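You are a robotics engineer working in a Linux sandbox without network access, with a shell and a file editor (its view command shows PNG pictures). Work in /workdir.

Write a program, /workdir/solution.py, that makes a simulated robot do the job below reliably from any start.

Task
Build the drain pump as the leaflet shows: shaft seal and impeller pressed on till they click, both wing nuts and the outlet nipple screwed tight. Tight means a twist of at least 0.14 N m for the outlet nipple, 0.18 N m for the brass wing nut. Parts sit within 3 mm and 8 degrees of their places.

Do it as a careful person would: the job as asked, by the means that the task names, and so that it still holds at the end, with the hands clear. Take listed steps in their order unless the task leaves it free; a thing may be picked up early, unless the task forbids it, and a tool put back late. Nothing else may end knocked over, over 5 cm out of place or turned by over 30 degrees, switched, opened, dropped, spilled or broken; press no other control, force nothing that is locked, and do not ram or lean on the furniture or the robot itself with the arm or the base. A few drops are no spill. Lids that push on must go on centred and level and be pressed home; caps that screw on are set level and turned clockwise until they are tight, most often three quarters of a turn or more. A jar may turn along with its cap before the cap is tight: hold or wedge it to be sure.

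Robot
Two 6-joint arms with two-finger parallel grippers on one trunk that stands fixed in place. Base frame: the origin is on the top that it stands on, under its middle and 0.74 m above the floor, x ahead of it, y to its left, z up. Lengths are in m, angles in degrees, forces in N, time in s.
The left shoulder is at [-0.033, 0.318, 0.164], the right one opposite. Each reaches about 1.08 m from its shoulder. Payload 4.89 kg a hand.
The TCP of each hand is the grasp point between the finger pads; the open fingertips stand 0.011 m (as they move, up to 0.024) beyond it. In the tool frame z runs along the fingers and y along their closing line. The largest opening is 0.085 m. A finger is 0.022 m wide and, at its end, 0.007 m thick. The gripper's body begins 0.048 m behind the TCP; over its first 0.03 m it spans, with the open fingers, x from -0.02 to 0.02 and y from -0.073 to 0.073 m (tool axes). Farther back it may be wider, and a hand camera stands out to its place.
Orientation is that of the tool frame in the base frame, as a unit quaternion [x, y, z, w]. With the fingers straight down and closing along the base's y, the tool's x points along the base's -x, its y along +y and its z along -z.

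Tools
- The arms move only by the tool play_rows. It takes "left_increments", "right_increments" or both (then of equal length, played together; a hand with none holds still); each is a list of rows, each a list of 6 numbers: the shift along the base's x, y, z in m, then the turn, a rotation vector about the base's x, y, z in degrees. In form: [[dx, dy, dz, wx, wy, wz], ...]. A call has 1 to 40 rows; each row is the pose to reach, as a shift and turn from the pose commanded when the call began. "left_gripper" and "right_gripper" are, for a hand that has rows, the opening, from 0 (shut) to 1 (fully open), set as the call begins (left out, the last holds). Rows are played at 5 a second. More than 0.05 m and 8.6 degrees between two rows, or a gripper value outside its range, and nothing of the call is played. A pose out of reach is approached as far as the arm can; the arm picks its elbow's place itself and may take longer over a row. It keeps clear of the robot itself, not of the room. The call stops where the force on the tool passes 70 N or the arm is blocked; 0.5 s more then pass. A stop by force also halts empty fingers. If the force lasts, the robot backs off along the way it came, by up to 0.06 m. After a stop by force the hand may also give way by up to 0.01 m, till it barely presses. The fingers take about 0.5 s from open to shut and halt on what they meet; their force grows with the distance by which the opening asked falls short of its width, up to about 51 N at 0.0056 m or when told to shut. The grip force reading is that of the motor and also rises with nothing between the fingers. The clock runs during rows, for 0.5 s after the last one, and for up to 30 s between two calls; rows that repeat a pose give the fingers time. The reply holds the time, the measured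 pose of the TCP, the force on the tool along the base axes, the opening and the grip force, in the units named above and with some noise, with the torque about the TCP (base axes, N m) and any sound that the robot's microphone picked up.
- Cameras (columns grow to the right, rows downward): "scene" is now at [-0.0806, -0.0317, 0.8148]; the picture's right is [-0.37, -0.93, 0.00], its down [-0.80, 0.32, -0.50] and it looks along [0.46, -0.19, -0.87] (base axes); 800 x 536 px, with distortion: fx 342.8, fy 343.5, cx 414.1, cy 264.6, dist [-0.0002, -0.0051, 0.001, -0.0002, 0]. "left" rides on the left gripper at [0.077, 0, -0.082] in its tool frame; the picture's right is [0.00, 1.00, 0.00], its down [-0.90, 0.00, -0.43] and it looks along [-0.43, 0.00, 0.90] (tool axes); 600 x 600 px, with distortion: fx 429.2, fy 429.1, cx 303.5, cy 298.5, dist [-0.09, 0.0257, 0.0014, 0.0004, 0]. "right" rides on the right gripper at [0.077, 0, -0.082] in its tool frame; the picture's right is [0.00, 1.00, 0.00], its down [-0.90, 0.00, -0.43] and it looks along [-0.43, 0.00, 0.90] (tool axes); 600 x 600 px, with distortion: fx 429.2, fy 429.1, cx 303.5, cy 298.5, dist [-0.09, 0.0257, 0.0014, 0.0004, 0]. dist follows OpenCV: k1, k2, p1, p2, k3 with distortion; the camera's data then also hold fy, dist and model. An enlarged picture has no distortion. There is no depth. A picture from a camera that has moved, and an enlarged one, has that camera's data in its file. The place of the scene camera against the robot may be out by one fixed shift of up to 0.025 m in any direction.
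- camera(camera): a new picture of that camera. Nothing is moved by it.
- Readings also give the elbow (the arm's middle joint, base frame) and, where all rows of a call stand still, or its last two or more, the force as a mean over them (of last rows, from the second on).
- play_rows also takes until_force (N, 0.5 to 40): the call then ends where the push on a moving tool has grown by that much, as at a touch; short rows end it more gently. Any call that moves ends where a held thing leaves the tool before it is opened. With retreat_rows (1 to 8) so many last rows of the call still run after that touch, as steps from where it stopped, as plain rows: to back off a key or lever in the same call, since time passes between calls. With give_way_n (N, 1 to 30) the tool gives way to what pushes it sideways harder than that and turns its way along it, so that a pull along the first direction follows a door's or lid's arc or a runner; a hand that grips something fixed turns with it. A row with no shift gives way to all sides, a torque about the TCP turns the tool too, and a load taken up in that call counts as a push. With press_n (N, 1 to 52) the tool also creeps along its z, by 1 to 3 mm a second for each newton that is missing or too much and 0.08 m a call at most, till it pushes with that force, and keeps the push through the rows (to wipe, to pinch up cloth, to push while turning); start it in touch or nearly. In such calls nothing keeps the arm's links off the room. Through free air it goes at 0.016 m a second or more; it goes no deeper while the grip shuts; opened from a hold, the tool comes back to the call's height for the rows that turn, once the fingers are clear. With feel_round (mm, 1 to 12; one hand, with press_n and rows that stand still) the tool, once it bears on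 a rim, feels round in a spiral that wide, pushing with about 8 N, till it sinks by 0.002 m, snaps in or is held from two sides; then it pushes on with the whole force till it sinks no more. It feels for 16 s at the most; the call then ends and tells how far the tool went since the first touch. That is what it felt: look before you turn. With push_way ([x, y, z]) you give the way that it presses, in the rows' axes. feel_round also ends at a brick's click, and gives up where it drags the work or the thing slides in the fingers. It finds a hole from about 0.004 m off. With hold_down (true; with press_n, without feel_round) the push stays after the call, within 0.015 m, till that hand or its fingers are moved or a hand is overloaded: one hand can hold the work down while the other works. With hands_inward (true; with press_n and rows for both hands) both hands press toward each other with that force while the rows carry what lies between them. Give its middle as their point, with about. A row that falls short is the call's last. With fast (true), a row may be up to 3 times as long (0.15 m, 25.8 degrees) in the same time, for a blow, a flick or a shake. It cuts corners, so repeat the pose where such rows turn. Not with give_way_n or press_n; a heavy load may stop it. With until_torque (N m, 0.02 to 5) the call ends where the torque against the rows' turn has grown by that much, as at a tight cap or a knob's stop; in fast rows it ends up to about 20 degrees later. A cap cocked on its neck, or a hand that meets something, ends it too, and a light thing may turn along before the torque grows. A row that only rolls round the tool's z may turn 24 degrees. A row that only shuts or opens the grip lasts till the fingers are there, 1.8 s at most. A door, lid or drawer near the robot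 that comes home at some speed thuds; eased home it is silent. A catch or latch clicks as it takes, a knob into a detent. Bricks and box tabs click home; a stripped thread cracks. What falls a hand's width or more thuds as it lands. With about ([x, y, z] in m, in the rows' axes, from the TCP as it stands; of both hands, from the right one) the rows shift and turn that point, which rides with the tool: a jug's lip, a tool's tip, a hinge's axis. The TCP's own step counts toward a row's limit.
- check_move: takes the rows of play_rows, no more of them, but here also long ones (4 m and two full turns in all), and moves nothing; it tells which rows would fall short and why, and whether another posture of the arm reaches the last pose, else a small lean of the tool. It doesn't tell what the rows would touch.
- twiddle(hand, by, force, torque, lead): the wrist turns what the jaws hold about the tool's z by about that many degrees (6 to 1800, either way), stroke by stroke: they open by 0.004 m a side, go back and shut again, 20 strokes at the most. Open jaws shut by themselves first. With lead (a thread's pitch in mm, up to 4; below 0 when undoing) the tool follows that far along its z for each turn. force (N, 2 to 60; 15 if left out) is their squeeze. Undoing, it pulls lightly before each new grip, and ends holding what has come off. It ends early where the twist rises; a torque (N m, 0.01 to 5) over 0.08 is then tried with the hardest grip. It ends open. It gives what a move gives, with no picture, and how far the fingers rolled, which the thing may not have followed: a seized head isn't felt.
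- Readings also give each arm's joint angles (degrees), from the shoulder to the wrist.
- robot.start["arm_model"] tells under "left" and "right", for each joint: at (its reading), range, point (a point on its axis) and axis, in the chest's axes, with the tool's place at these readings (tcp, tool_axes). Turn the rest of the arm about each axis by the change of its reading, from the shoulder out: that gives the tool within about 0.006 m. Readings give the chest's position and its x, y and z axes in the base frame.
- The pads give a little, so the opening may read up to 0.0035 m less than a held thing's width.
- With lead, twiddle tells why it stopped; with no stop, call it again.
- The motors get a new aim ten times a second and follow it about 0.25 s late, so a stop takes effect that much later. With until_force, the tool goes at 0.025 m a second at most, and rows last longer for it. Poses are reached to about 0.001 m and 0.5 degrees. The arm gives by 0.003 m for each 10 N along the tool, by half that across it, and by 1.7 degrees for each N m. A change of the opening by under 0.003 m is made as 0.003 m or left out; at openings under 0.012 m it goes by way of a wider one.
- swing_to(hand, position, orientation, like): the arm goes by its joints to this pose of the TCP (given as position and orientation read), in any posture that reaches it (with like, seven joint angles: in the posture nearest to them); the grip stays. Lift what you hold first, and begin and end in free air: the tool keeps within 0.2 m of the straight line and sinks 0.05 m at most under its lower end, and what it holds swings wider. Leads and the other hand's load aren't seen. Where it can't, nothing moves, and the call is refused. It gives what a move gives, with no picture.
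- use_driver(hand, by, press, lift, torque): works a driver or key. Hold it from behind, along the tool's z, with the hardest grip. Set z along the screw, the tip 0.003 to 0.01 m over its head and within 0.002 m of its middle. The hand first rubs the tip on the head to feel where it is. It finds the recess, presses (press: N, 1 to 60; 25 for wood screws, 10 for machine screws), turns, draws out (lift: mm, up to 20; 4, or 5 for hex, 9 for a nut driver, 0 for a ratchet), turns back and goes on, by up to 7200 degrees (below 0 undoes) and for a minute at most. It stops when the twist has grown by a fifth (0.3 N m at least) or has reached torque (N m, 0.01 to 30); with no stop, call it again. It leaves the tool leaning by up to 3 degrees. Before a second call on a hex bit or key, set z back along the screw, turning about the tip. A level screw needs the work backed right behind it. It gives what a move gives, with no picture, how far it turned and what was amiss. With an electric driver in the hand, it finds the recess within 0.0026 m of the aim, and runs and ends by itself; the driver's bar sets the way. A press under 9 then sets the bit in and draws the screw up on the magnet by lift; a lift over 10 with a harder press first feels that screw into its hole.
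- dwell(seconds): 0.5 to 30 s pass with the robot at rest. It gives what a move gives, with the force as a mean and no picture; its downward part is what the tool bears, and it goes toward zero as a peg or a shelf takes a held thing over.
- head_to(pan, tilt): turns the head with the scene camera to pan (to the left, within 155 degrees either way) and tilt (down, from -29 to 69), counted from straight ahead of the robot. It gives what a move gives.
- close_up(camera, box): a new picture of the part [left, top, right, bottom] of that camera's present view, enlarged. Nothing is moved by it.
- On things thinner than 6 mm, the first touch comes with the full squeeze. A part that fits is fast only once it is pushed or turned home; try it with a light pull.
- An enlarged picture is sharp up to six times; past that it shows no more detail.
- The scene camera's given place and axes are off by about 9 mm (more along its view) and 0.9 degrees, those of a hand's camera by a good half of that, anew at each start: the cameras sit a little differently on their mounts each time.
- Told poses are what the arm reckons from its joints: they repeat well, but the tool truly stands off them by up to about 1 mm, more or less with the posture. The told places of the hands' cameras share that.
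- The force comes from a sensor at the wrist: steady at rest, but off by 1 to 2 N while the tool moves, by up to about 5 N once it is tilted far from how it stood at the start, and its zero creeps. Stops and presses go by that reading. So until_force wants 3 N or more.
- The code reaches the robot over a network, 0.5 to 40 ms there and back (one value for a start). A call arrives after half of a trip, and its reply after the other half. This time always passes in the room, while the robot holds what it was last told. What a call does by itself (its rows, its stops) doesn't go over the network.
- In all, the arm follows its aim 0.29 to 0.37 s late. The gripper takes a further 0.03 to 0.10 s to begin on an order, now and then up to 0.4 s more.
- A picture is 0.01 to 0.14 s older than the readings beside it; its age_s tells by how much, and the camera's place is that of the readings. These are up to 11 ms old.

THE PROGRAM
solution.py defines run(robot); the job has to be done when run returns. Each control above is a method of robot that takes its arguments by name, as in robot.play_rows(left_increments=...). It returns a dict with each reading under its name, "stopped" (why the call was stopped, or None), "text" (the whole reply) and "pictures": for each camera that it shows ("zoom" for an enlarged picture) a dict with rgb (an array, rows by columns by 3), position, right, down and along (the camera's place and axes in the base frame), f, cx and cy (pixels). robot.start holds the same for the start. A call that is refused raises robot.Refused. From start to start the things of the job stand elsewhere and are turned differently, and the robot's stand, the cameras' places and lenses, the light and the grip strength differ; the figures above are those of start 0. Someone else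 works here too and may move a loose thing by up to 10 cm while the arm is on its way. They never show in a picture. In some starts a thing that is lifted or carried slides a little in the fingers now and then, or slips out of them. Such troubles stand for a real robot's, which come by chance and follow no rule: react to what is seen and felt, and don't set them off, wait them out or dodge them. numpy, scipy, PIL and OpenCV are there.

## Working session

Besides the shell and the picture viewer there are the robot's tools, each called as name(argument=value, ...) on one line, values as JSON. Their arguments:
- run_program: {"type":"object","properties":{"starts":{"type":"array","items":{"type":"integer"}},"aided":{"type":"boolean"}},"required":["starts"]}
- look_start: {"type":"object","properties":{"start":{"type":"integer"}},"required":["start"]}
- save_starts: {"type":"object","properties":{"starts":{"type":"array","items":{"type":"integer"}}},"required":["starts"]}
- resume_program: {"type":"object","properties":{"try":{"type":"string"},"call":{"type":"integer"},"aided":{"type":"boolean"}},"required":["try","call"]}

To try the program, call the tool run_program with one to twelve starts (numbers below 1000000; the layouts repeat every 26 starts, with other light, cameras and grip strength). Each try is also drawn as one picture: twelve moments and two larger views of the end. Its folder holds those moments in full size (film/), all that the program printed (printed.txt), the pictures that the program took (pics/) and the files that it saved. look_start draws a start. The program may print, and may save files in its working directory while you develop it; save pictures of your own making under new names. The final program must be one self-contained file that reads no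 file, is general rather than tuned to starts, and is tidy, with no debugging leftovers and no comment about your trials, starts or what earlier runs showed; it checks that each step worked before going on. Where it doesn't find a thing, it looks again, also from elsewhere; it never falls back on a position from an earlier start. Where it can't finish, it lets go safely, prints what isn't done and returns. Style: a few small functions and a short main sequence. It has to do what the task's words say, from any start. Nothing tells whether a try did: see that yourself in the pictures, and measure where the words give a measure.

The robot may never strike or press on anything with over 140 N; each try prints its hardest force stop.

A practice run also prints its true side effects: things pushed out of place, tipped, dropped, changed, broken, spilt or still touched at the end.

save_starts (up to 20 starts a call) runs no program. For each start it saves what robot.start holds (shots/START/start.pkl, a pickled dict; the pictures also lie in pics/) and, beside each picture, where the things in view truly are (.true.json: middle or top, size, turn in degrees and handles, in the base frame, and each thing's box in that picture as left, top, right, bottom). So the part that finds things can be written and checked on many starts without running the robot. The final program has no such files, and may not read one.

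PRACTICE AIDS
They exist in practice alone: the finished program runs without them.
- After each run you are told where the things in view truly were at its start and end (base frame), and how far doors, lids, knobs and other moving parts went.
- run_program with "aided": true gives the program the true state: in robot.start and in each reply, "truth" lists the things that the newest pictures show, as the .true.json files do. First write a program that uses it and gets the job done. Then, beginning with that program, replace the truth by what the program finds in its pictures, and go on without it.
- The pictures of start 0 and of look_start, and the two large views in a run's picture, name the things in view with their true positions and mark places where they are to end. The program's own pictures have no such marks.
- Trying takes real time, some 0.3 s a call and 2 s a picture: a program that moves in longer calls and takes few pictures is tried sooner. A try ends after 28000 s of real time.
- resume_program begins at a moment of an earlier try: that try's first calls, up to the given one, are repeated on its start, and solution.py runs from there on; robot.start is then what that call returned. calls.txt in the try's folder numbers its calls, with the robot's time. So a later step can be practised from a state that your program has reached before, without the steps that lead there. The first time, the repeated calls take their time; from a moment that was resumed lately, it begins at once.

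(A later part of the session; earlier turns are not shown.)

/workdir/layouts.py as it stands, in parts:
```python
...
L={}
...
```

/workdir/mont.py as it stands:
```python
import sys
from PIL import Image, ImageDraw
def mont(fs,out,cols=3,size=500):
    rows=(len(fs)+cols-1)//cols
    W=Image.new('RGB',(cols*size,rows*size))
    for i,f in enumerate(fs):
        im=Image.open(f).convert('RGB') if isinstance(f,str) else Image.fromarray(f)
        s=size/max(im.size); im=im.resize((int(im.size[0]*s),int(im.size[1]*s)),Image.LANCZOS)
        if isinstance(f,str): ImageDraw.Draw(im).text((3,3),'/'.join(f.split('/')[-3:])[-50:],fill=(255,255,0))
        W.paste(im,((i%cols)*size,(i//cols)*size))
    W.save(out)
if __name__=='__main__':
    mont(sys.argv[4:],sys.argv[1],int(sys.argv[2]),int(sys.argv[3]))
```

View /workdir/runs/004_start0/film.png

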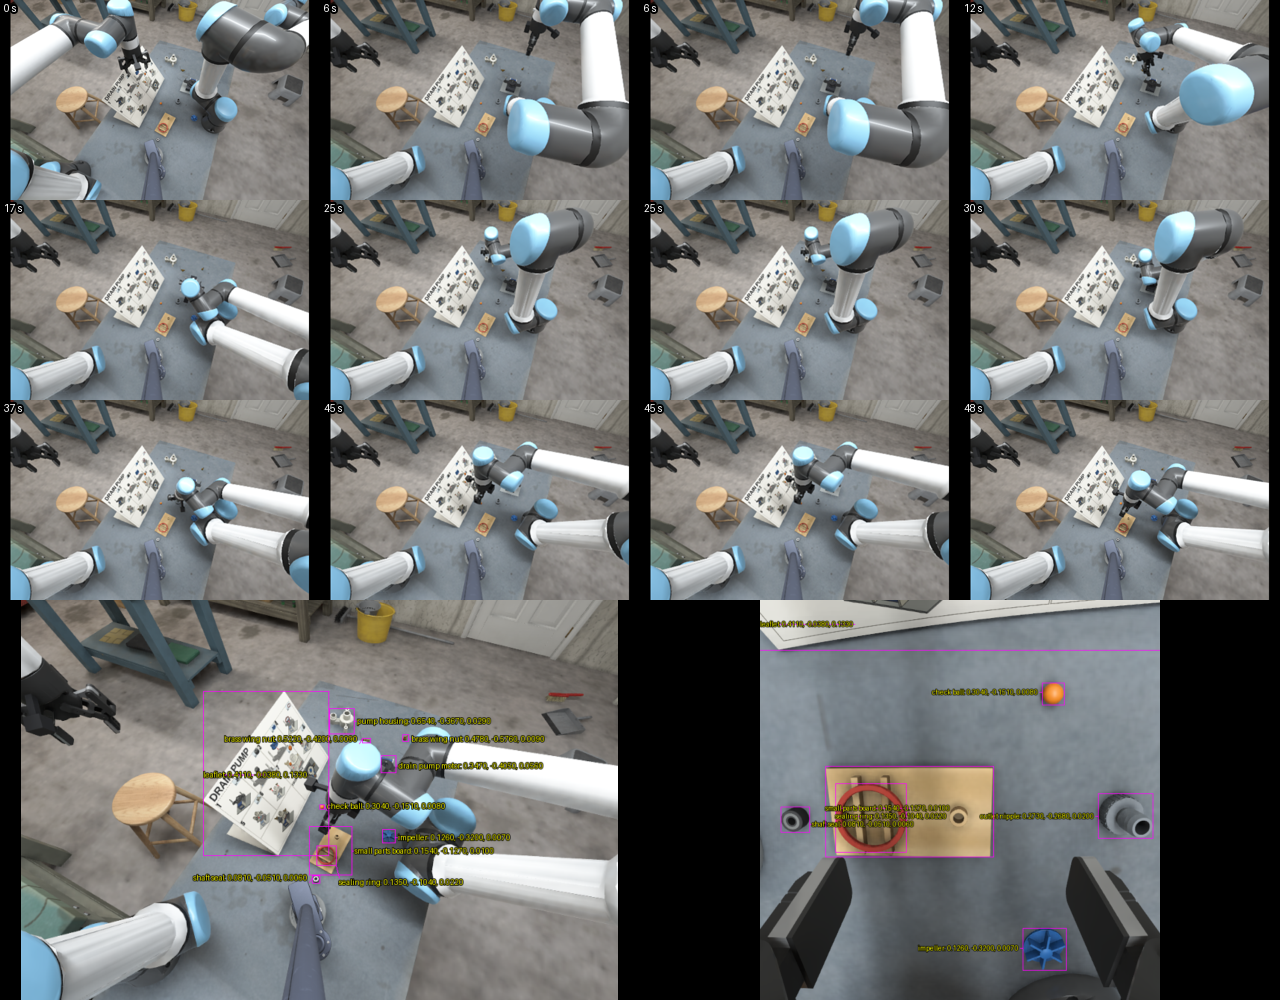

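View /workdir/v/lay.png

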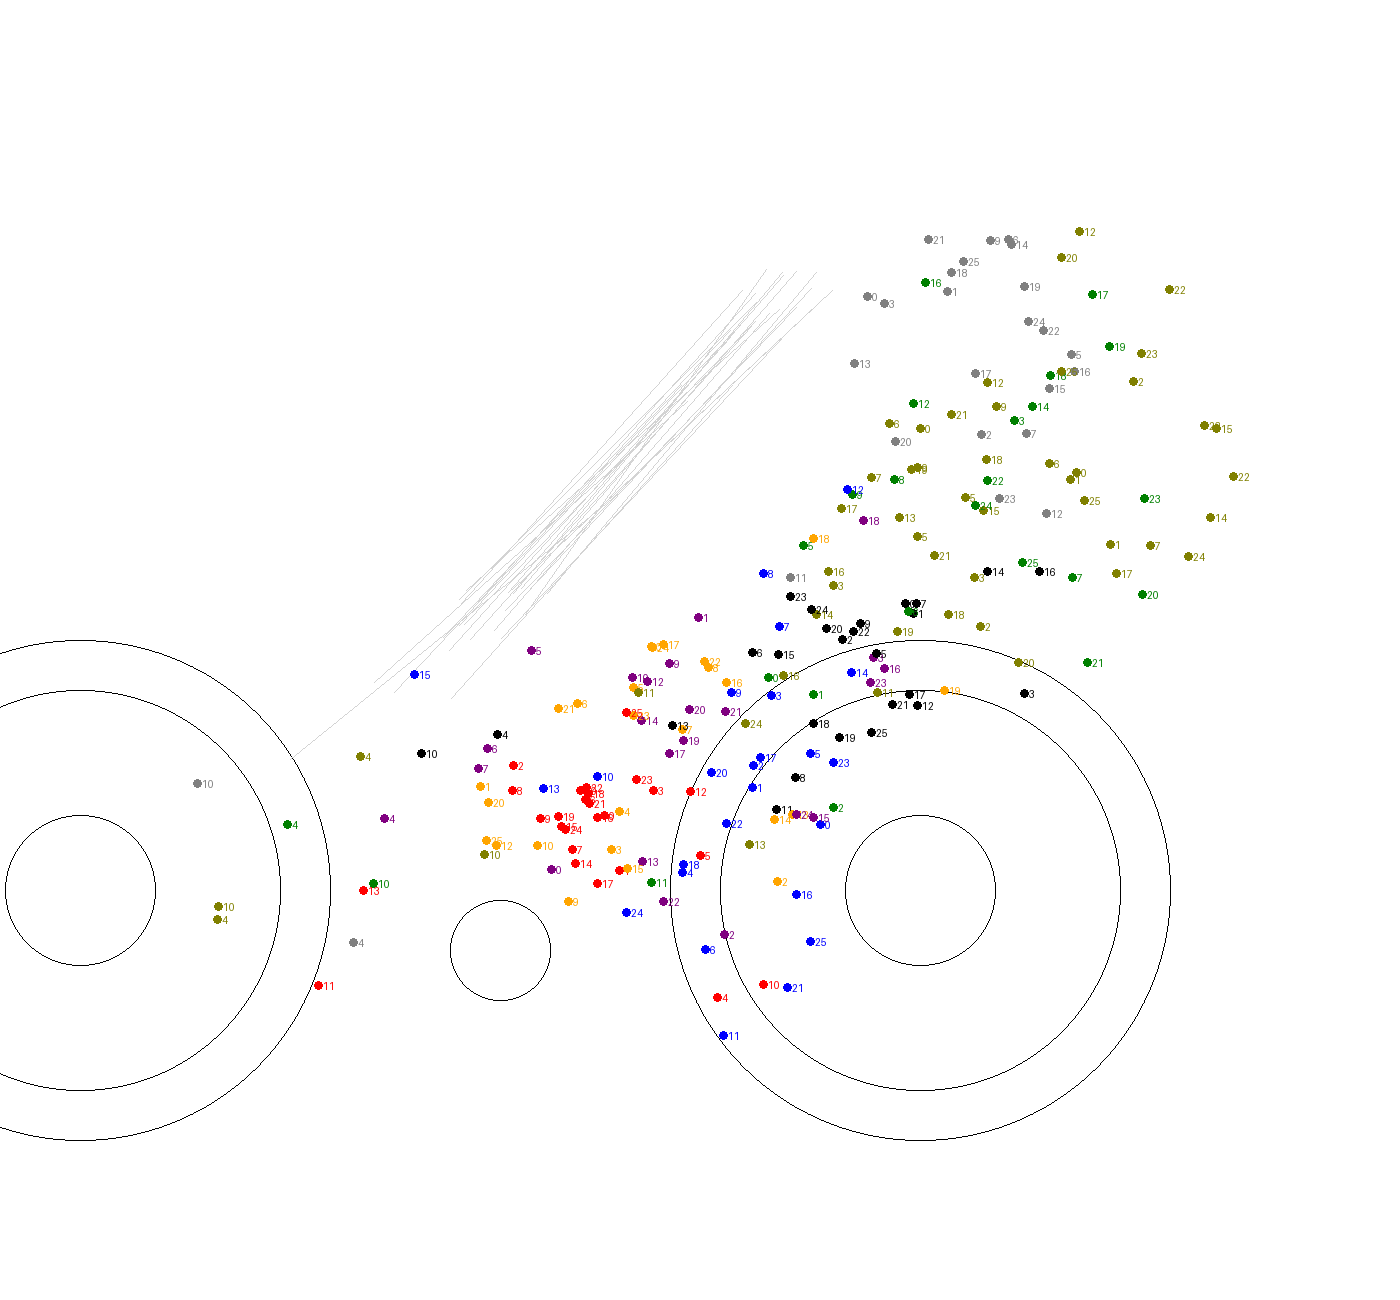

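```bash
cd /workdir; cat > solution.py <<'E'
import numpy as np, time, pickle
from scipy.spatial.transform import Rotation as Rot
from PIL import Image
def pose(r,h): return np.array(r[h+'_position']), Rot.from_quat(r[h+'_orientation'])
def run(robot):
    r=robot.start
    def rows_to(h,p,R):
        p0,R0=pose(r,h)
        dp=np.array(p)-p0; w=(R*R0.inv()).as_rotvec(degrees=True)
        n=int(max(np.linalg.norm(dp)/0.045,np.linalg.norm(w)/8))+1
        return [list(np.r_[dp,w]*(i+1)/n) for i in range(n)]
    def goto(h,p,R):
        nonlocal r
        rows=rows_to(h,p,R)
        rows+=[rows[-1]]*2
        r=robot.play_rows(**{h+'_increments':rows})
        print(r['stopped'],r[h+'_position'],p,r[h+'_joint angles'], r['text'].split('clock')[0])
    def down(yaw): return Rot.from_euler('z',yaw,degrees=True)*Rot.from_quat([0,1,0,0])
    def chk(h,p,R):
        t=time.time()
        c=robot.check_move(**{h+'_increments':rows_to(h,p,R)}); print('CHK',h,p,time.time()-t,list(c.keys()),c['text'])
    def shot(h,name):
        c=robot.camera(camera=h)
        Image.fromarray(c['pictures'][h]['rgb']).save(name+'.png')
        pickle.dump((c['pictures'][h],r),open(name+'.pkl','wb'))
    def aim(h,cam,target,yaw):
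        d=np.array(target)-cam; d/=np.linalg.norm(d)
        az=np.degrees(np.arctan2(d[1],d[0])); el=np.degrees(np.arccos(-d[2]))
        if yaw is not None: az=yaw
        R=Rot.from_euler('z',az,degrees=True)*Rot.from_euler('y',25.4-el,degrees=True)*Rot.from_quat([0,1,0,0])
        goto(h,np.array(cam)-R.apply([0.077,0,-0.082]),R)
    goto('left',[0.3,0.1,0.4],down(0))
    chk('left',[-0.05,0,0.4],down(0))
    chk('left',[0.0,0,0.02],down(0))
    chk('left',[0.15,0.42,0.02],down(0))
    chk('left',[0.126,-0.32,0.02],down(0))
    chk('left',[0.126,-0.32,0.02],down(-120))
    chk('left',[0.3,-0.1,-0.1],down(0))
    goto('left',[0.55,0.3,0.45],down(-90))
    aim('left',[0.62,0.25,0.55],[0,-0.1,0.35],None); shot('left','a')
    aim('left',[0.62,0.25,0.55],[0,0,0.6],None); shot('left','b')
    goto('left',[0.45,0.55,0.45],down(-130))
    goto('left',[0.1,0.85,0.45],down(-100))
    aim('left',[-0.2,0.8,0.55],[0,0,0.35],None); shot('left','c')
    goto('right',[0.4,-0.55,0.35],down(120))
    aim('right',[0.45,-0.45,0.4],[0,0,0.2],None); shot('right','d')
    r=robot.head_to(pan=0,tilt=69); print(r['text'],r['pictures'].keys())
    shot('scene','e')
    shot('right','f')
E
```

```text
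(no output)
```

run_program(starts=[0])

```text
start 0: the program ran to its end; ended at 23 s after 22 calls; force stops 0; side effects: none; picture: runs/005_start0/film.png
truly, at the start (base frame, m): drain pump motor middle [0.347, -0.405, 0.056], turned 48.0 degrees; sealing ring middle [0.135, -0.104, 0.022], turned -50.0 degrees; pump housing middle [0.654, -0.367, 0.029], turned 154.0 degrees; check ball middle [0.304, -0.151, 0.008], turned -94.0 degrees; shaft seal middle [0.081, -0.051, 0.006], turned 116.0 degrees; impeller middle [0.126, -0.32, 0.007], turned -23.0 degrees; brass wing nut middle [0.522, -0.42, 0.009], turned 57.0 degrees; brass wing nut middle [0.478, -0.576, 0.009], turned 113.0 degrees; outlet nipple middle [0.273, -0.268, 0.02], turned -44.0 degrees; leaflet middle [0.411, -0.038, 0.133], turned -43.0 degrees; small parts board middle [0.154, -0.127, 0.01], turned -50.0 degrees
truly, at the end (base frame, m): drain pump motor middle [0.347, -0.405, 0.056], turned 48.0 degrees; sealing ring middle [0.135, -0.104, 0.022], turned -50.0 degrees; pump housing middle [0.654, -0.367, 0.029], turned 154.0 degrees; check ball middle [0.304, -0.151, 0.008], turned -94.0 degrees; shaft seal middle [0.081, -0.051, 0.006], turned 116.0 degrees; impeller middle [0.126, -0.32, 0.007], turned -23.0 degrees; brass wing nut middle [0.522, -0.42, 0.009], turned 57.0 degrees; brass wing nut middle [0.478, -0.576, 0.009], turned 113.0 degrees; outlet nipple middle [0.273, -0.268, 0.02], turned -44.0 degrees; circuit board middle [0.255, 0.82, 0.177], turned 45.0 degrees
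t hand would fall short', 'pictures'] left hand would fall short: row 8, 9, 10, 11, 12 (row 8: the arm would meet the robot's body; short by 0.012 m and 0.0 degrees; no clear posture reaches the last pose from here)
CHK left [0.126, -0.32, 0.02] 0.11366891860961914 ['stopped', 'text', 'left hand would fall short', 'pictures'] left hand would fall short: row 11, 12, 13, 14 (row 11: the arm would meet the other arm; short by 0.016 m and 0.0 degrees; no clear posture reaches the last pose from here)
CHK left [0.126, -0.32, 0.02] 0.11474084854125977 ['stopped', 'text', 'left hand would fall short', 'pictures'] left hand would fall short: row 12, 13, 14, 15 (row 12: the arm would meet the other arm; short by 0.005 m and 1.0 degrees; no clear posture reaches the last pose from here)
CHK left [0.3, -0.1, -0.1] 0.07377076148986816 ['stopped', 'text', 'every row is in reach', 'pictures'] every row is in reach
None [0.5504, 0.2998, 0.4503] [0.55, 0.3, 0.45] [-1.6, 1.3, 0.0, 73.3, 74.4, 90.0, -91.7] 
None [0.5216, 0.2005, 0.5477] [0.52211115 0.19474016 0.55413797] [-0.6, 40.3, 0.0, 1.1, -0.3, 68.2, -155.9] 
None [0.5212, 0.2008, 0.5467] [0.52332477 0.21101805 0.59227657] [-0.8, 38.5, 0.0, 5.4, 1.2, 67.8, -156.5] 
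None [0.4503, 0.5501, 0.4505] [0.45, 0.55, 0.45] [-37.2, -11.7, 0.0, 85.1, 73.4, 90.4, -167.1] 
None [0.3797, 0.6101, 0.4501] [0.1, 0.85, 0.45] [-51.7, -17.2, 0.0, 89.0, 71.9, 90.2, -175.3] 
None [0.3708, 0.61, 0.4523] [-0.17279032  0.6911613   0.55817131] [-53.0, -17.8, 0.0, 88.9, 70.6, 90.1, -175.3] 
None [0.4003, -0.5497, 0.3499] [0.4, -0.55, 0.35] [-42.6, -21.1, 0.0, 106.5, 85.5, 89.8, -162.6] 
None [0.3706, -0.3704, 0.401] [ 0.37046221 -0.37046221  0.40069201] [-27.3, -4.8, 0.0, 87.5, 36.9, 77.5, -167.7] 
clock: 22.9
left_position: [0.3708, 0.61, 0.4523]
left_orientation: [0.876, 0.483, -0.004, 0.001]
left_wrist_force: [-0.3, -0.2, -0.2]
left_ft_torque: [0.03, -0.03, 0.02]
left_width: 0.0851
left_grip_force: 0.0
left_joint angles: [-53.0, -17.8, 0.0, 88.9, 70.6, 90.1, -175.3]
left_elbow: [-0.0128, 0.312, 0.569]
right_position: [0.3706, -0.3705, 0.401]
right_orientation: [0.847, -0.35, -0.371, -0.15]
right_wrist_force: [0.2, -2.1, -0.5]
right_ft_torque: [0.32, 0.0, -0.1]
right_width: 0.0851
right_grip_force: 0.0
right_joint angles: [-27.3, -4.8, 0.0, 87.5, 36.8, 77.5, -167.7]
right_elbow: [0.032, -0.3979, 0.588]
chest position: [0.0, 0.0001, 0.164]
chest axes: [[1.0, 0.0, 0.0], [0.0, 1.0, 0.0], [0.0, 0.0, 1.0]]
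head pan, tilt: [-0.1, 68.7] dict_keys([])
```

```bash
cd /workdir/runs/005_start0; head -4 printed.txt | cut -c1-400; python3 ../../mont.py ../../v/a.png 3 520 a.png d.png f.png
```

```text
None [0.3001, 0.0999, 0.3998] [0.3, 0.1, 0.4] [33.6, -14.9, 0.0, 95.0, 80.1, 90.0, 33.6] 
CHK left [-0.05, 0, 0.4] 0.10894441604614258 ['stopped', 'text', 'left hand would fall short', 'pictures'] left hand would fall short: row 8, 9 (row 8: the arm would meet the robot's body; short by 0.03 m and 0.0 degrees; no clear posture reaches the last pose from here; it does with the tool turned by [-21.0, 21.0, 0.0] degrees about the base axes)
CHK left [0.0, 0, 0.02] 0.10854959487915039 ['stopped', 'text', 'left hand would fall short', 'pictures'] left hand would fall short: row 9, 10, 11 (row 9: the arm would meet the robot's body; short by 0.042 m and 0.0 degrees; no clear posture reaches the last pose from here)
CHK left [0.15, 0.42, 0.02] 0.12508296966552734 ['stopped', 'text', 'left hand would fall short', 'pictures'] left hand would fall short: row 8, 9, 10, 11, 12 (row 8: the arm would meet the robot's body; short by 0.012 m and 0.0 degrees; no clear posture reaches the last pose from here)
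```

View /workdir/v/a.png

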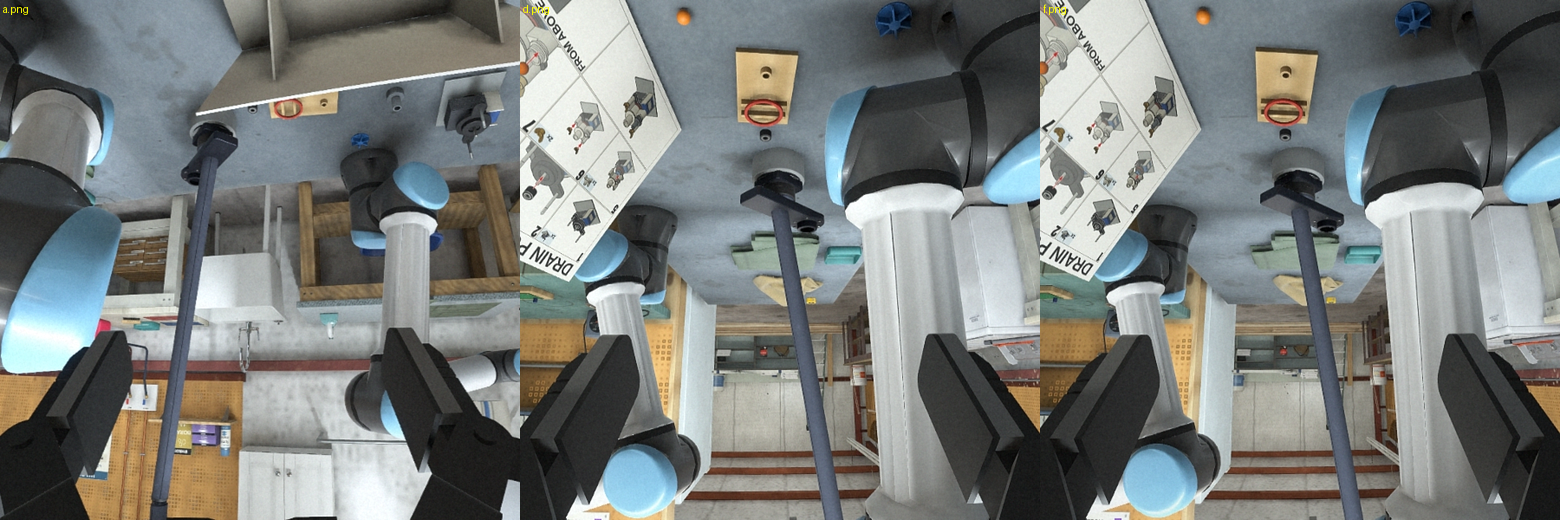

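```bash
mkdir -p /workdir/dev; cd /workdir
cat > dev/kin.py <<'E'
import numpy as np
from scipy.spatial.transform import Rotation as Rot
UP = np.array([0.0, 0.0, 1.0])
UPPER, FORE, OFFSET, WRIST, TOOL = 0.425, 0.392, 0.134, 0.1, 0.242
SIDE={'left':-1.0,'right':1.0}
SH={'left':np.array([0.06,0.42,0.164]),'right':np.array([0.06,-0.42,0.164])}
LIM=np.array([[-170,170],[-95,112],[2,164],[-66,273],[-170,170],[-175,175]],float)
def frames(h,q):
    q=np.radians(np.atleast_2d(q)); s=SIDE[h]
    c=lambda a:a[:,None]
    out=np.stack([np.cos(s*q[:,0]),np.sin(s*q[:,0]),0*q[:,0]],1)
    side=s*np.cross(UP,out)
    lean=lambda a:c(np.sin(a))*out+c(np.cos(a))*UP
    up,fore=lean(q[:,1]),lean(q[:,1]+q[:,2])
    a=q[:,1]+q[:,2]-q[:,3]
    link=lean(a+np.pi/2)
    z=c(np.cos(q[:,4]))*side+c(np.sin(q[:,4]))*lean(a+np.pi)
    n=np.cross(z,link)
    x=-c(np.cos(q[:,5]))*link-s*c(np.sin(q[:,5]))*n
    elbow=SH[h]+UPPER*up; w1=elbow+FORE*fore; w3=w1+OFFSET*side+WRIST*link
    return dict(side=side,up=up,fore=fore,link=link,elbow=elbow,w1=w1,w3=w3,p=w3+TOOL*z,R=np.stack([x,np.cross(z,x),z],2))
def ik(h,p,R,flip=False):
    p=np.atleast_2d(p); R=R.reshape(-1,3,3); s=SIDE[h]
    z=R[:,:,2]; x=R[:,:,0]
    w=p-TOOL*z-SH[h]
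    with np.errstate(invalid='ignore'):
        head=np.arctan2(w[:,1],w[:,0])-s*np.arcsin(OFFSET/np.hypot(w[:,0],w[:,1]))
        out=np.stack([np.cos(head),np.sin(head),0*head],1); side=s*np.cross(UP,out)
        dot=lambda a,b:(a*b).sum(1)
        q6=np.arccos(dot(z,side))*(-1 if flip else 1)
        a=np.arctan2(-dot(z,out)/np.sin(q6),-z[:,2]/np.sin(q6))
        link=np.cos(a)[:,None]*out-np.sin(a)[:,None]*UP
        r,hh=dot(w-WRIST*link,out),(w-WRIST*link)[:,2]
        q4=np.arccos((r*r+hh*hh-UPPER**2-FORE**2)/(2*UPPER*FORE))
        q2=np.arctan2(r,hh)-np.arctan2(FORE*np.sin(q4),UPPER+FORE*np.cos(q4))
        q7=np.arctan2(-s*dot(x,np.cross(z,link)),-dot(x,link))
    q=np.degrees(np.stack([s*head,q2,q4,q2+q4-a,q6,q7],1))
    q[:,0]=(q[:,0]+180)%360-180; q[:,3]=(q[:,3]+76)%360-76
    return q
def down(yaw):
    a=np.radians(yaw); c,s=np.cos(a),np.sin(a); o=0*a
    return np.moveaxis(np.array([[-c,-s,o],[-s,c,o],[o,o,o-1]]),[0,1],[-2,-1])
def caps(h,q,width=0.085):
    f=frames(h,q); S=SH[h]+0*f['side']; sd=f['side']; R=f['R']; p=f['p']
    T=lambda *v:p+R@np.array(v)
    w2=f['w1']+OFFSET*sd; z=R[:,:,2]
    C={'foot':(S-0.164*UP,S-0.15*UP,0.075),
       'base':(S-0.10*UP,S+0.02*UP,0.06),
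       'shoulder':(S+0.038*sd,S+0.158*sd,0.06),
       'upper':(S+0.138*sd,S+0.138*sd+0.4*f['up'],0.05),
       'elbow':(f['elbow']+0.027*sd,f['elbow']+0.147*sd,0.055),
       'fore':(f['elbow']+0.007*sd+0.01*f['fore'],f['w1']+0.007*sd,0.038),
       'w1':(f['w1']-0.013*sd,f['w1']+0.127*sd,0.04),
       'w2':(w2-0.02*f['link'],f['w3'],0.04),
       'w3':(f['w3']-0.02*z,f['w3']+0.06*z,0.04),
       'palm':(T(0,0,-0.15),T(0,0,-0.1),0.04),
       'knuckle':(T(0,-0.05,-0.06),T(0,0.05,-0.06),0.02),
       'f1':(T(0,width/2+0.012,-0.05),T(0,width/2+0.004,0.005),0.011),
       'f2':(T(0,-width/2-0.012,-0.05),T(0,-width/2-0.004,0.005),0.011),
       'cam':(T(0.04,0,-0.12),T(0.082,0,-0.095),0.015)}
    return C
def segdist(a0,a1,b0,b1):
    u,v,w=a1-a0,b1-b0,a0-b0
    d=lambda a,b:(a*b).sum(-1)
    A,B,C,D,E=d(u,u),d(u,v),d(v,v),d(u,w),d(v,w)
    s=np.clip((B*E-C*D)/(A*C-B*B+1e-12),0,1)
    t=np.clip((B*s+E)/(C+1e-12),0,1)
    s=np.clip((B*t-D)/(A+1e-12),0,1)
    return np.linalg.norm(w+s[...,None]*u-t[...,None]*v,axis=-1)
def joints(r,h): return np.delete(np.array(r[h+'_joint angles'],float),2)
E
cat > dev/t1.py <<'E'
from kin import *
import pickle
for f in 'adb':
    pic,r=pickle.load(open(f'../runs/005_start0/{f}.pkl','rb'))
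    for h in SIDE:
        q=joints(r,h); F=frames(h,q); R=Rot.from_quat(r[h+'_orientation']).as_matrix()
        print(h,q,(F['p'][0]-r[h+'_position']).round(4),Rot.from_matrix(F['R'][0]@R.T).as_rotvec(degrees=True).round(1),ik(h,r[h+'_position'],R).round(1))
        qf=ik(h,r[h+'_position'],R,True); F=frames(h,qf); print('   flip',qf.round(1),(F['p'][0]-r[h+'_position']).round(4),abs(F['R'][0]-R).max().round(4))
print(Rot.from_matrix(down(np.array(30.))).as_quat(),(Rot.from_euler('z',30,degrees=True)*Rot.from_quat([0,1,0,0])).as_quat())
# mast triangulation
import cv2
def ray(pic,u,v):
    K=np.array([[pic['f'],0,pic['cx']],[0,pic['fy'],pic['cy']],[0,0,1]])
    x,y=cv2.undistortPoints(np.array([[[u,v]]],float),K,pic['dist'])[0,0]
    d=pic['along']+x*pic['right']+y*pic['down']; return d/np.linalg.norm(d)
pa=pickle.load(open('../runs/005_start0/a.pkl','rb'))[0]; pd=pickle.load(open('../runs/005_start0/d.pkl','rb'))[0]
k=600/520
def plane(p,a,b): n=np.cross(ray(p,a[0]*k,a[1]*k),ray(p,b[0]*k,b[1]*k)); n/=np.linalg.norm(n); return n,n@p['position']
n1,d1=plane(pa,(210,160),(160,500)); n2,d2=plane(pd,(781-520,215),(826-520,515))
for z in (0.1,0.3,0.5,0.7): print(z,np.linalg.solve(np.array([n1,n2,[0,0,1]]),[d1,d2,z]))
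def tri(a,b):
    A=np.zeros((3,3));B=np.zeros(3)
    for p,(u,v) in ((pa,a),(pd,b)):
        d=ray(p,u*k,v*k); M=np.eye(3)-np.outer(d,d); A+=M; B+=M@p['position']
    return np.linalg.solve(A,B)
print('pole foot',tri((210,160),(261,212)),'bracket tip',tri((226,145),(235,200)),'knob',tri((190,175),(289,225)))
E
cd dev; python3 t1.py
```

```text
left [  -0.6   40.3    1.1   -0.3   68.2 -155.9] [0.     0.0005 0.0002] [ 0.  0. -0.] [[  -0.6   39.5    2.7    0.6   68.2 -155.9]]
   flip [[ -0.6   nan   nan   nan -68.2  24.1]] [nan nan nan] nan
right [-73.5  -9.7 109.9 100.2  90.  -73.4] [-0.0002  0.0002 -0.0002] [-0.  -0.  -0.1] [[-73.5  -9.7 109.8 100.2  90.  -73.5]]
   flip [[-73.5  17.3  80.9 278.2 -90.  106.5]] [ 0. -0.  0.] 0.0
left [ -53.   -17.8   88.9   70.6   90.1 -175.3] [-0.0002  0.0002  0.0005] [-0.  0. -0.] [[ -53.   -17.8   89.    70.7   90.1 -175.2]]
   flip [[-53.    8.7  65.1 253.3 -90.1   4.8]] [-0.  0.  0.] 0.0
right [ -27.3   -4.8   87.5   36.9   77.5 -167.7] [ 0.0002 -0.0003 -0.0001] [ 0.  -0.  -0.2] [[ -27.2   -4.8   87.5   36.9   77.6 -167.7]]
   flip [[-27.2  14.9  87.  236.1 -77.6  12.3]] [0. 0. 0.] 0.0
left [  -0.8   38.5    5.4    1.2   67.8 -156.5] [-0.0002  0.0002 -0.0001] [-0.1  0.1  0. ] [[  -0.8   38.8    4.7    0.9   67.8 -156.4]]
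   flip [[ -0.8   nan   nan   nan -67.8  23.6]] [nan nan nan] nan
right [-73.5  -9.7 109.8 100.1  90.  -73.4] [-0.0001  0.      0.0006] [-0.  -0.  -0.1] [[-73.5  -9.7 109.9 100.2  90.  -73.5]]
   flip [[-73.5  17.3  80.9 278.2 -90.  106.5]] [ 0. -0. -0.] 0.0
[-0.25881905  0.96592583  0.          0.        ] [-0.25881905  0.96592583  0.          0.        ]
0.1 [-0.0016727  0.0033087  0.1      ]
0.3 [-0.04150226  0.00305312  0.3       ]
0.5 [-0.08133183  0.00279754  0.5       ]
0.7 [-0.1211614   0.00254196  0.7       ]
pole foot [-0.00558969  0.0021903   0.11084949] bracket tip [ 0.06146871 -0.00108789  0.1111219 ] knob [-0.09513568  0.01112766  0.10685931]
```

```bash
cd /workdir; cat dev/kin.py > solution.py; cat >> solution.py <<'E'
import pickle,re
def run(robot):
    r=robot.start
    rng=np.random.default_rng(0)
    def rel(h,P,Rs):
        p0=np.array(r[h+'_position']); R0=Rot.from_quat(r[h+'_orientation'])
        return [list(np.r_[p-p0,(Rot.from_matrix(R)*R0.inv()).as_rotvec(degrees=True)]) for p,R in zip(P,Rs)]
    def goq(h,q1,**kw):
        nonlocal r
        q0=joints(r,h); n=int(np.abs(q1-q0).max()/3.0)+2
        F=frames(h,np.linspace(q0,q1,n)[1:])
        for i in range(0,n-1,20):
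            r=robot.play_rows(**{h+'_increments':rel(h,F['p'][i:i+20],F['R'][i:i+20])},**kw)
        print(h,q1.round(),joints(r,h),r['stopped'])
    def qof(h,p,q7):
        q=ik(h,p,down(np.array(0.)))[0]; q[5]=q7; return q
    data=[]
    def probe(h,kind):
        o='left' if h=='right' else 'right'
        q0=joints(r,h)
        for _ in range(200):
            z=rng.choice([rng.uniform(0.02,0.06),rng.uniform(0.08,0.16),rng.uniform(0.02,0.35)])
            if kind=='self':
                c=SH[h][:2]; a=SIDE[h]*rng.uniform(-0.3,0.8); rr=np.linspace(0.30,0.145,32)
            elif kind=='mast':
                c=np.array([0,0.]); a=rng.uniform(-1,1)*2.0; rr=np.linspace(0.24,0.04,32)
            else:
                c=SH[o][:2]; a=SIDE[h]*-rng.uniform(0.3,2.4); rr=np.linspace(0.28,0.08,32)
            P=np.c_[c+rr[:,None]*[np.cos(a),np.sin(a)],z+0*rr]
            q7=rng.uniform(-150,150); q=qof(h,P[0],q7)
            if np.isnan(q).any(): continue
            R=frames(h,q)['R'][0]; Q=ik(h,P,np.array([R]*32))
            ok=(Q>LIM[:,0]).all(1)&(Q<LIM[:,1]).all(1)
            n=32 if ok.all() else np.argmin(ok)
            if n<10: continue
            qh=qof(h,P[0]*[1,1,0]+[0,0,0.3],q7)
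            if np.isnan(qh).any(): continue
            Q=np.r_[np.linspace(q0,qh,8)[1:],Q[:n]]; F=frames(h,Q)
            c=robot.check_move(**{h+'_increments':rel(h,F['p'],F['R'])})
            data.append(dict(h=h,kind=kind,Q=Q,other=joints(r,o),width=r[h+'_width'],text=c['text'])); return
    goq('left',qof('left',[0.45,0.4,0.38],0)); goq('right',qof('right',[0.45,-0.45,0.38],0))
    for h,o in (('right','left'),('left','right')):
        q=qof(o,[0.45,-0.42*SIDE[o],0.4],0); q[0]=-90; goq(o,q)
        goq(h,qof(h,[0.42,-0.3*SIDE[h],0.38],0))
        for w in (1,0.45):
            r=robot.play_rows(**{h+'_increments':[[0]*6]*4,h+'_gripper':w})
            for i in range(100):
                for kind in ('self','mast','other'): probe(h,kind)
    pickle.dump(data,open('probe.pkl','wb'))
E
```

```text
(no output)
```

run_program(starts=[0], aided=true)

```text
start 0: the program ran to its end; ended at 56 s after 1214 calls; force stops 0; side effects: none; picture: runs/006_start0/film.png
truly, at the start (base frame, m): drain pump motor middle [0.347, -0.405, 0.056], turned 48.0 degrees; sealing ring middle [0.135, -0.104, 0.022], turned -50.0 degrees; pump housing middle [0.654, -0.367, 0.029], turned 154.0 degrees; check ball middle [0.304, -0.151, 0.008], turned -94.0 degrees; shaft seal middle [0.081, -0.051, 0.006], turned 116.0 degrees; impeller middle [0.126, -0.32, 0.007], turned -23.0 degrees; brass wing nut middle [0.522, -0.42, 0.009], turned 57.0 degrees; brass wing nut middle [0.478, -0.576, 0.009], turned 113.0 degrees; outlet nipple middle [0.273, -0.268, 0.02], turned -44.0 degrees; leaflet middle [0.411, -0.038, 0.133], turned -43.0 degrees; small parts board middle [0.154, -0.127, 0.01], turned -50.0 degrees
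truly, at the end (base frame, m): drain pump motor middle [0.347, -0.405, 0.056], turned 48.0 degrees; sealing ring middle [0.135, -0.104, 0.022], turned -50.0 degrees; pump housing middle [0.654, -0.367, 0.029], turned 154.0 degrees; check ball middle [0.304, -0.151, 0.008], turned -94.0 degrees; shaft seal middle [0.081, -0.051, 0.006], turned 116.0 degrees; impeller middle [0.126, -0.32, 0.007], turned -23.0 degrees; brass wing nut middle [0.522, -0.42, 0.009], turned 57.0 degrees; outlet nipple middle [0.273, -0.268, 0.02], turned -44.0 degrees
left [-17. -17.  99.  83.  90.   0.] [-17.1 -16.7  99.2  82.6  90.    0. ] None
right [-24. -17.  99.  83.  90.   0.] [-24.6 -16.7  99.3  82.6  89.7  -0.1] None
left [-90. -16.  96.  80.  90.   0.] [-89.5 -16.4  96.   79.6  89.8  -0.2] stopped in row 5 (left hand): the arm was blocked (upper arm on something outside); the commanded pose is now the measured one
right [ -2. -18. 100.  82.  90.   0.] [-2.200e+00 -1.830e+01  1.003e+02  8.200e+01  9.000e+01  1.000e-01] None
right [-90. -16.  96.  80.  90.   0.] [-89.8 -16.2  96.   79.8  90.3   0.3] None
left [ -2. -18. 100.  82.  90.   0.] [ -2.3 -18.4 100.5  82.3  89.9   0. ] None
```

```bash
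cd /workdir/dev
cat > t2.py <<'E'
from kin import *
import pickle,re,collections
D=pickle.load(open('../runs/006_start0/probe.pkl','rb'))
A=lambda *v:np.array(v,float)
MAST={'pole':(A(0,0,0.1),A(-0.14,0,0.8),0.015),'bracket':(A(-0.1,0,0.105),A(0.045,0,0.105),0.022),'mfoot':(A(0,0,0),A(0,0,0.05),0.05)}
order=['foot','base','shoulder','upper','elbow','fore','w1','w2','w3','palm','knuckle','f1','f2','cam']
def clear(h,Q,other,w):
    C=caps(h,Q,w); o='left' if h=='right' else 'right'; O=caps(o,other); out={}
    for i,a in enumerate(order):
        for j,b in enumerate(order):
            if i>=6 and j<=3 or (i>=9 and j==5) or (i==5 and j<=2): out[a,b]=segdist(C[a][0],C[a][1],C[b][0],C[b][1])-C[a][2]-C[b][2]
            if i>=2: out[a,'o_'+b]=segdist(C[a][0],C[a][1],O[b][0],O[b][1])-C[a][2]-O[b][2]
        if i>=2:
            for b,m in MAST.items(): out[a,b]=segdist(C[a][0],C[a][1],m[0],m[1])-C[a][2]-m[2]
    return out
if __name__=='__main__':
  why=collections.Counter(); F=collections.defaultdict(list); PS=collections.defaultdict(list)
  for d in D:
    m=re.search(r'\(row (\d+): ([^;]*);',d['text']); k=int(m.group(1))-1 if m else None
    why[m.group(2) if m else d['text']]+=1
    cl=clear(d['h'],d['Q'],d['other'],d['width']); keys=list(cl); M=np.array([cl[k_] for k_ in keys])
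    for i,k_ in enumerate(keys):
        if k!=0: PS[k_].append(M[i,:k].min())
    if k is not None and k>7:
        i=M[:,k].argmin(); F[keys[i]].append(M[i,k])
  print(why)
  for k,v in sorted(F.items(),key=lambda kv:-len(kv[1])): print(k,len(v),(np.percentile(v,[0,10,50,90,100])*1000).round(),'lowest passed',(np.sort(PS[k])[:3]*1000).round())
E
python3 t2.py
```

```text
Counter({"the arm would meet the robot's body": 694, 'the arm would meet the other arm': 383, 'joint 6 at its end (1 is at the shoulder)': 68, 'every row is in reach': 55})
('w2', 'upper') 110 [26. 27. 30. 33. 35.] lowest passed [30. 30. 30.]
('elbow', 'pole') 104 [-12.  -4.   9.  24.  32.] lowest passed [-5. -3. -1.]
('knuckle', 'shoulder') 75 [10. 15. 20. 31. 34.] lowest passed [16. 19. 19.]
('cam', 'shoulder') 53 [ 1. 13. 18. 26. 32.] lowest passed [ 7. 12. 14.]
('knuckle', 'o_base') 51 [ 1.  9. 18. 26. 35.] lowest passed [7. 8. 9.]
('knuckle', 'bracket') 50 [-34. -28. -20.  -9.  -1.] lowest passed [-31. -31. -30.]
('w3', 'o_elbow') 27 [11. 15. 21. 35. 43.] lowest passed [11. 19. 20.]
('f2', 'bracket') 26 [-28. -25. -13.   0.   3.] lowest passed [-32. -29. -23.]
('knuckle', 'pole') 25 [-11.  -7.  -1.   6.   8.] lowest passed [-7. -5. -4.]
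('w3', 'o_upper') 23 [-4.  2. 13. 26. 36.] lowest passed [-2.  2.  2.]
('f1', 'bracket') 22 [-29. -23. -12.  -1.   4.] lowest passed [-28. -26. -26.]
('cam', 'pole') 19 [-10.  -6.  -2.   0.   3.] lowest passed [-6. -1. -0.]
('f1', 'shoulder') 19 [10. 11. 20. 29. 30.] lowest passed [17. 17. 18.]
('knuckle', 'o_shoulder') 17 [ 7.  8. 14. 21. 31.] lowest passed [13. 13. 14.]
('palm', 'o_base') 14 [23. 25. 32. 34. 35.] lowest passed [25. 26. 27.]
('palm', 'pole') 11 [-4.  1. 12. 14. 15.] lowest passed [0. 2. 5.]
('f2', 'shoulder') 11 [11. 14. 22. 30. 32.] lowest passed [17. 20. 21.]
('w1', 'base') 11 [32. 33. 34. 35. 35.] lowest passed [35. 35. 36.]
('palm', 'bracket') 10 [-24. -20. -10.  -6.  -3.] lowest passed [-20. -18. -16.]
('f1', 'mfoot') 9 [-11. -11.  -4.  -1.  -1.] lowest passed [-7. -6. -6.]
('f2', 'mfoot') 9 [-8. -7. -2.  2.  8.] lowest passed [-12.  -9.  -5.]
('f1', 'o_foot') 5 [24. 25. 39. 41. 41.] lowest passed [26. 30. 33.]
('palm', 'o_shoulder') 5 [20. 24. 30. 31. 31.] lowest passed [26. 28. 30.]
('cam', 'o_base') 5 [15. 15. 18. 26. 28.] lowest passed [18. 21. 22.]
('f1', 'o_base') 2 [ 8.  9. 12. 16. 17.] lowest passed [14. 22. 23.]
('palm', 'shoulder') 2 [37. 37. 37. 38. 38.] lowest passed [35. 37. 38.]
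('f2', 'o_foot') 2 [34. 34. 34. 34. 35.] lowest passed [27. 28. 29.]
('cam', 'o_shoulder') 2 [17. 17. 20. 23. 23.] lowest passed [22. 29. 29.]
('cam', 'bracket') 2 [-12. -12. -12. -12. -12.] lowest passed [-12. -11.  -3.]
('f2', 'pole') 1 [-0. -0. -0. -0. -0.] lowest passed [4. 7. 8.]
('knuckle', 'mfoot') 1 [-4. -4. -4. -4. -4.] lowest passed [-5. -4. -3.]
('f2', 'o_base') 1 [23. 23. 23. 23. 23.] lowest passed [21. 23. 24.]
```

```bash
cd /workdir/dev; cat > t3.py <<'E'
from kin import *
import pickle,re,collections
from scipy.optimize import least_squares
D=pickle.load(open('../runs/006_start0/probe.pkl','rb'))
A=lambda *v:np.array(v,float)
P0=dict(foot=.075,base=.06,sh=.06,sh0=.038,sh1=.158,upper=.05,elbow=.055,el0=.027,el1=.147,fore=.038,w1=.04,w10=-.013,w2=.04,w20=-.02,w3=.04,palm=.04,palmz=-.1,
 kn=.02,kny=.05,knw=0.0,knz=-.06,f=.011,fy=.012,fy2=.004,fz=.005,cam=.015,camx=.082,camz=-.095,pole=.015,px0=0.,px1=-.14,br=.01,bx1=.045,bz=.105,mf=.045,mz=.05,m=.03,mm=0.005,ms=0.03)
def caps2(h,q,w,P):
    f=frames(h,q); S=SH[h]+0*f['side']; sd=f['side']; R=f['R']; p=f['p']
    T=lambda x,y,z:p+R[:,:,0]*x+R[:,:,1]*np.reshape(y,(-1,1))+R[:,:,2]*z
    w2=f['w1']+OFFSET*sd; z=R[:,:,2]; ky=P['kny']+P['knw']*(w-0.085)*10
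    return {'foot':(S-0.164*UP,S-0.15*UP,P['foot']),'base':(S-0.10*UP,S+0.02*UP,P['base']),
       'shoulder':(S+P['sh0']*sd,S+P['sh1']*sd,P['sh']),'upper':(S+0.138*sd,S+0.138*sd+0.4*f['up'],P['upper']),
       'elbow':(f['elbow']+P['el0']*sd,f['elbow']+P['el1']*sd,P['elbow']),'fore':(f['elbow']+0.007*sd+0.01*f['fore'],f['w1']+0.007*sd,P['fore']),
       'w1':(f['w1']+P['w10']*sd,f['w1']+0.127*sd,P['w1']),'w2':(w2+P['w20']*f['link'],f['w3'],P['w2']),'w3':(f['w3']-0.02*z,f['w3']+0.06*z,P['w3']),
       'palm':(T(0,0,-0.15),T(0,0,P['palmz']),P['palm']),'knuckle':(T(0,-ky,P['knz']),T(0,ky,P['knz']),P['kn']),
       'f1':(T(0,w/2+P['fy'],-0.05),T(0,w/2+P['fy2'],P['fz']),P['f']),'f2':(T(0,-w/2-P['fy'],-0.05),T(0,-w/2-P['fy2'],P['fz']),P['f']),
       'cam':(T(0.04,0,-0.12),T(P['camx'],0,P['camz']),P['cam'])}
order=['foot','base','shoulder','upper','elbow','fore','w1','w2','w3','palm','knuckle','f1','f2','cam']
def clear(h,Q,other,w,P):
    MAST={'pole':(A(P['px0'],0,0.1),A(P['px1'],0,0.8),P['pole']),'bracket':(A(-0.1,0,P['bz']),A(P['bx1'],0,P['bz']),P['br']),'mfoot':(A(0,0,0),A(0,0,P['mz']),P['mf'])}
    C=caps2(h,Q,w,P); o='left' if h=='right' else 'right'; O=caps2(o,other,0.085+0*w,P); out={}
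    for i,a in enumerate(order):
        for j,b in enumerate(order):
            if i>=6 and j<=3: out[a,b]=segdist(C[a][0],C[a][1],C[b][0],C[b][1])-C[a][2]-C[b][2]-P['ms']
            if i>=5 and j<6: out[a,'o_'+b]=segdist(C[a][0],C[a][1],O[b][0],O[b][1])-C[a][2]-O[b][2]-P['m']
        if i>=3:
            for b,m in MAST.items(): out[a,b]=segdist(C[a][0],C[a][1],m[0],m[1])-C[a][2]-m[2]-P['mm']
    return out
S={h:[] for h in SIDE}
for d in D:
    m=re.search(r'\(row (\d+): ([^;]*);',d['text'])
    if m and 'meet' in m.group(2):
        k=int(m.group(1))-1
        if k>7: S[d['h']].append(((d['Q'][k]+d['Q'][k-1])/2,d['other'],d['width']))
S={h:[np.array(x) for x in zip(*v)] for h,v in S.items()}
keys=list(P0); x0=np.array([P0[k] for k in keys])
def res(x,full=False):
    P=dict(zip(keys,x)); R=[];W=[]
    for h in S:
        cl=clear(h,*S[h],P); M=np.array(list(cl.values())); R.append(M.min(0)); W+=[list(cl)[i] for i in M.argmin(0)]
    R=np.concatenate(R)
    return (R,W) if full else np.r_[R/0.003,(x-x0)/0.008]
s=least_squares(res,x0,loss='soft_l1',x_scale=0.01,max_nfev=40)
print({k:round(float(v),4) for k,v in zip(keys,s.x)})
R,W=res(s.x,True); F=collections.defaultdict(list)
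for r,w in zip(R,W): F[w].append(r)
for k,v in sorted(F.items(),key=lambda kv:-len(kv[1])): print(k,len(v),(np.percentile(v,[0,10,50,90,100])*1000).round())
E
time python3 t3.py
```

```text
{'foot': 0.0807, 'base': 0.0476, 'sh': 0.0516, 'sh0': 0.029, 'sh1': 0.1532, 'upper': 0.0327, 'elbow': 0.0596, 'el0': 0.0345, 'el1': 0.1557, 'fore': 0.038, 'w1': 0.0582, 'w10': -0.013, 'w2': 0.0336, 'w20': -0.0457, 'w3': 0.0332, 'palm': 0.0541, 'palmz': -0.0977, 'kn': 0.0174, 'kny': 0.0622, 'knw': 0.0225, 'knz': -0.0557, 'f': 0.0146, 'fy': 0.0041, 'fy2': 0.0032, 'fz': 0.0002, 'cam': 0.0139, 'camx': 0.0842, 'camz': -0.0993, 'pole': 0.0164, 'px0': -0.0007, 'px1': -0.1792, 'br': -0.0053, 'bx1': 0.0367, 'bz': 0.1, 'mf': 0.0474, 'mz': 0.0415, 'm': 0.0277, 'mm': 0.0015, 'ms': 0.0302}
('knuckle', 'shoulder') 101 [-9. -4.  0.  6.  8.]
('w1', 'base') 94 [-3. -2.  0.  2.  3.]
('elbow', 'pole') 77 [-15.  -6.  -0.   7.  14.]
('cam', 'shoulder') 45 [-17.  -6.  -0.   2.   4.]
('knuckle', 'pole') 44 [-8. -5. -0.  3.  6.]
('palm', 'pole') 40 [-14. -11.  -0.   6.   8.]
('w2', 'upper') 37 [-3. -2.  0.  2.  2.]
('cam', 'pole') 31 [-5. -2.  1.  2.  5.]
('knuckle', 'o_shoulder') 29 [-16.  -6.   0.   5.   9.]
('f1', 'mfoot') 25 [-3. -2.  0.  2.  8.]
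('f2', 'mfoot') 24 [-11.  -3.   0.   2.   4.]
('palm', 'o_shoulder') 23 [-10.  -6.   0.   5.   7.]
('palm', 'o_base') 20 [-8. -6. -0.  6.  8.]
('knuckle', 'o_base') 19 [-11.  -9.  -2.   2.   4.]
('f1', 'shoulder') 17 [-11.  -9.   0.   5.  10.]
('w3', 'o_elbow') 16 [-13.  -7.   0.  10.  15.]
('knuckle', 'mfoot') 11 [-3. -2. -0.  2.  3.]
('f2', 'o_foot') 9 [-11. -10.  -1.   3.   6.]
('f1', 'o_foot') 9 [-12.  -9.   3.   9.   9.]
('palm', 'shoulder') 8 [-6. -3.  3.  6.  8.]
('w1', 'o_elbow') 7 [-1. -1.  1.  3.  4.]
('f2', 'shoulder') 6 [-10.  -9.  -1.   3.   4.]
('w3', 'o_upper') 5 [-7. -5. -2.  3.  3.]
('cam', 'o_base') 5 [2. 2. 5. 8. 9.]
('w2', 'o_elbow') 4 [-4. -3. -1.  2.  2.]
('knuckle', 'bracket') 3 [-2. -2. -1.  1.  1.]
('palm', 'bracket') 2 [-2. -2. -2. -2. -2.]
('cam', 'o_shoulder') 2 [-2. -1.  2.  6.  7.]
('f1', 'bracket') 2 [0. 1. 2. 4. 4.]
('knuckle', 'o_foot') 2 [6. 6. 6. 7. 7.]
('f1', 'pole') 1 [-1. -1. -1. -1. -1.]
('palm', 'o_upper') 1 [-2. -2. -2. -2. -2.]
('f1', 'o_base') 1 [2. 2. 2. 2. 2.]
('f2', 'bracket') 1 [0. 0. 0. 0. 0.]
('f2', 'pole') 1 [1. 1. 1. 1. 1.]
('palm', 'o_elbow') 1 [-4. -4. -4. -4. -4.]
('f2', 'o_base') 1 [9. 9. 9. 9. 9.]
real	0m28.318s
user	0m31.438s
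sys	0m0.279s
```

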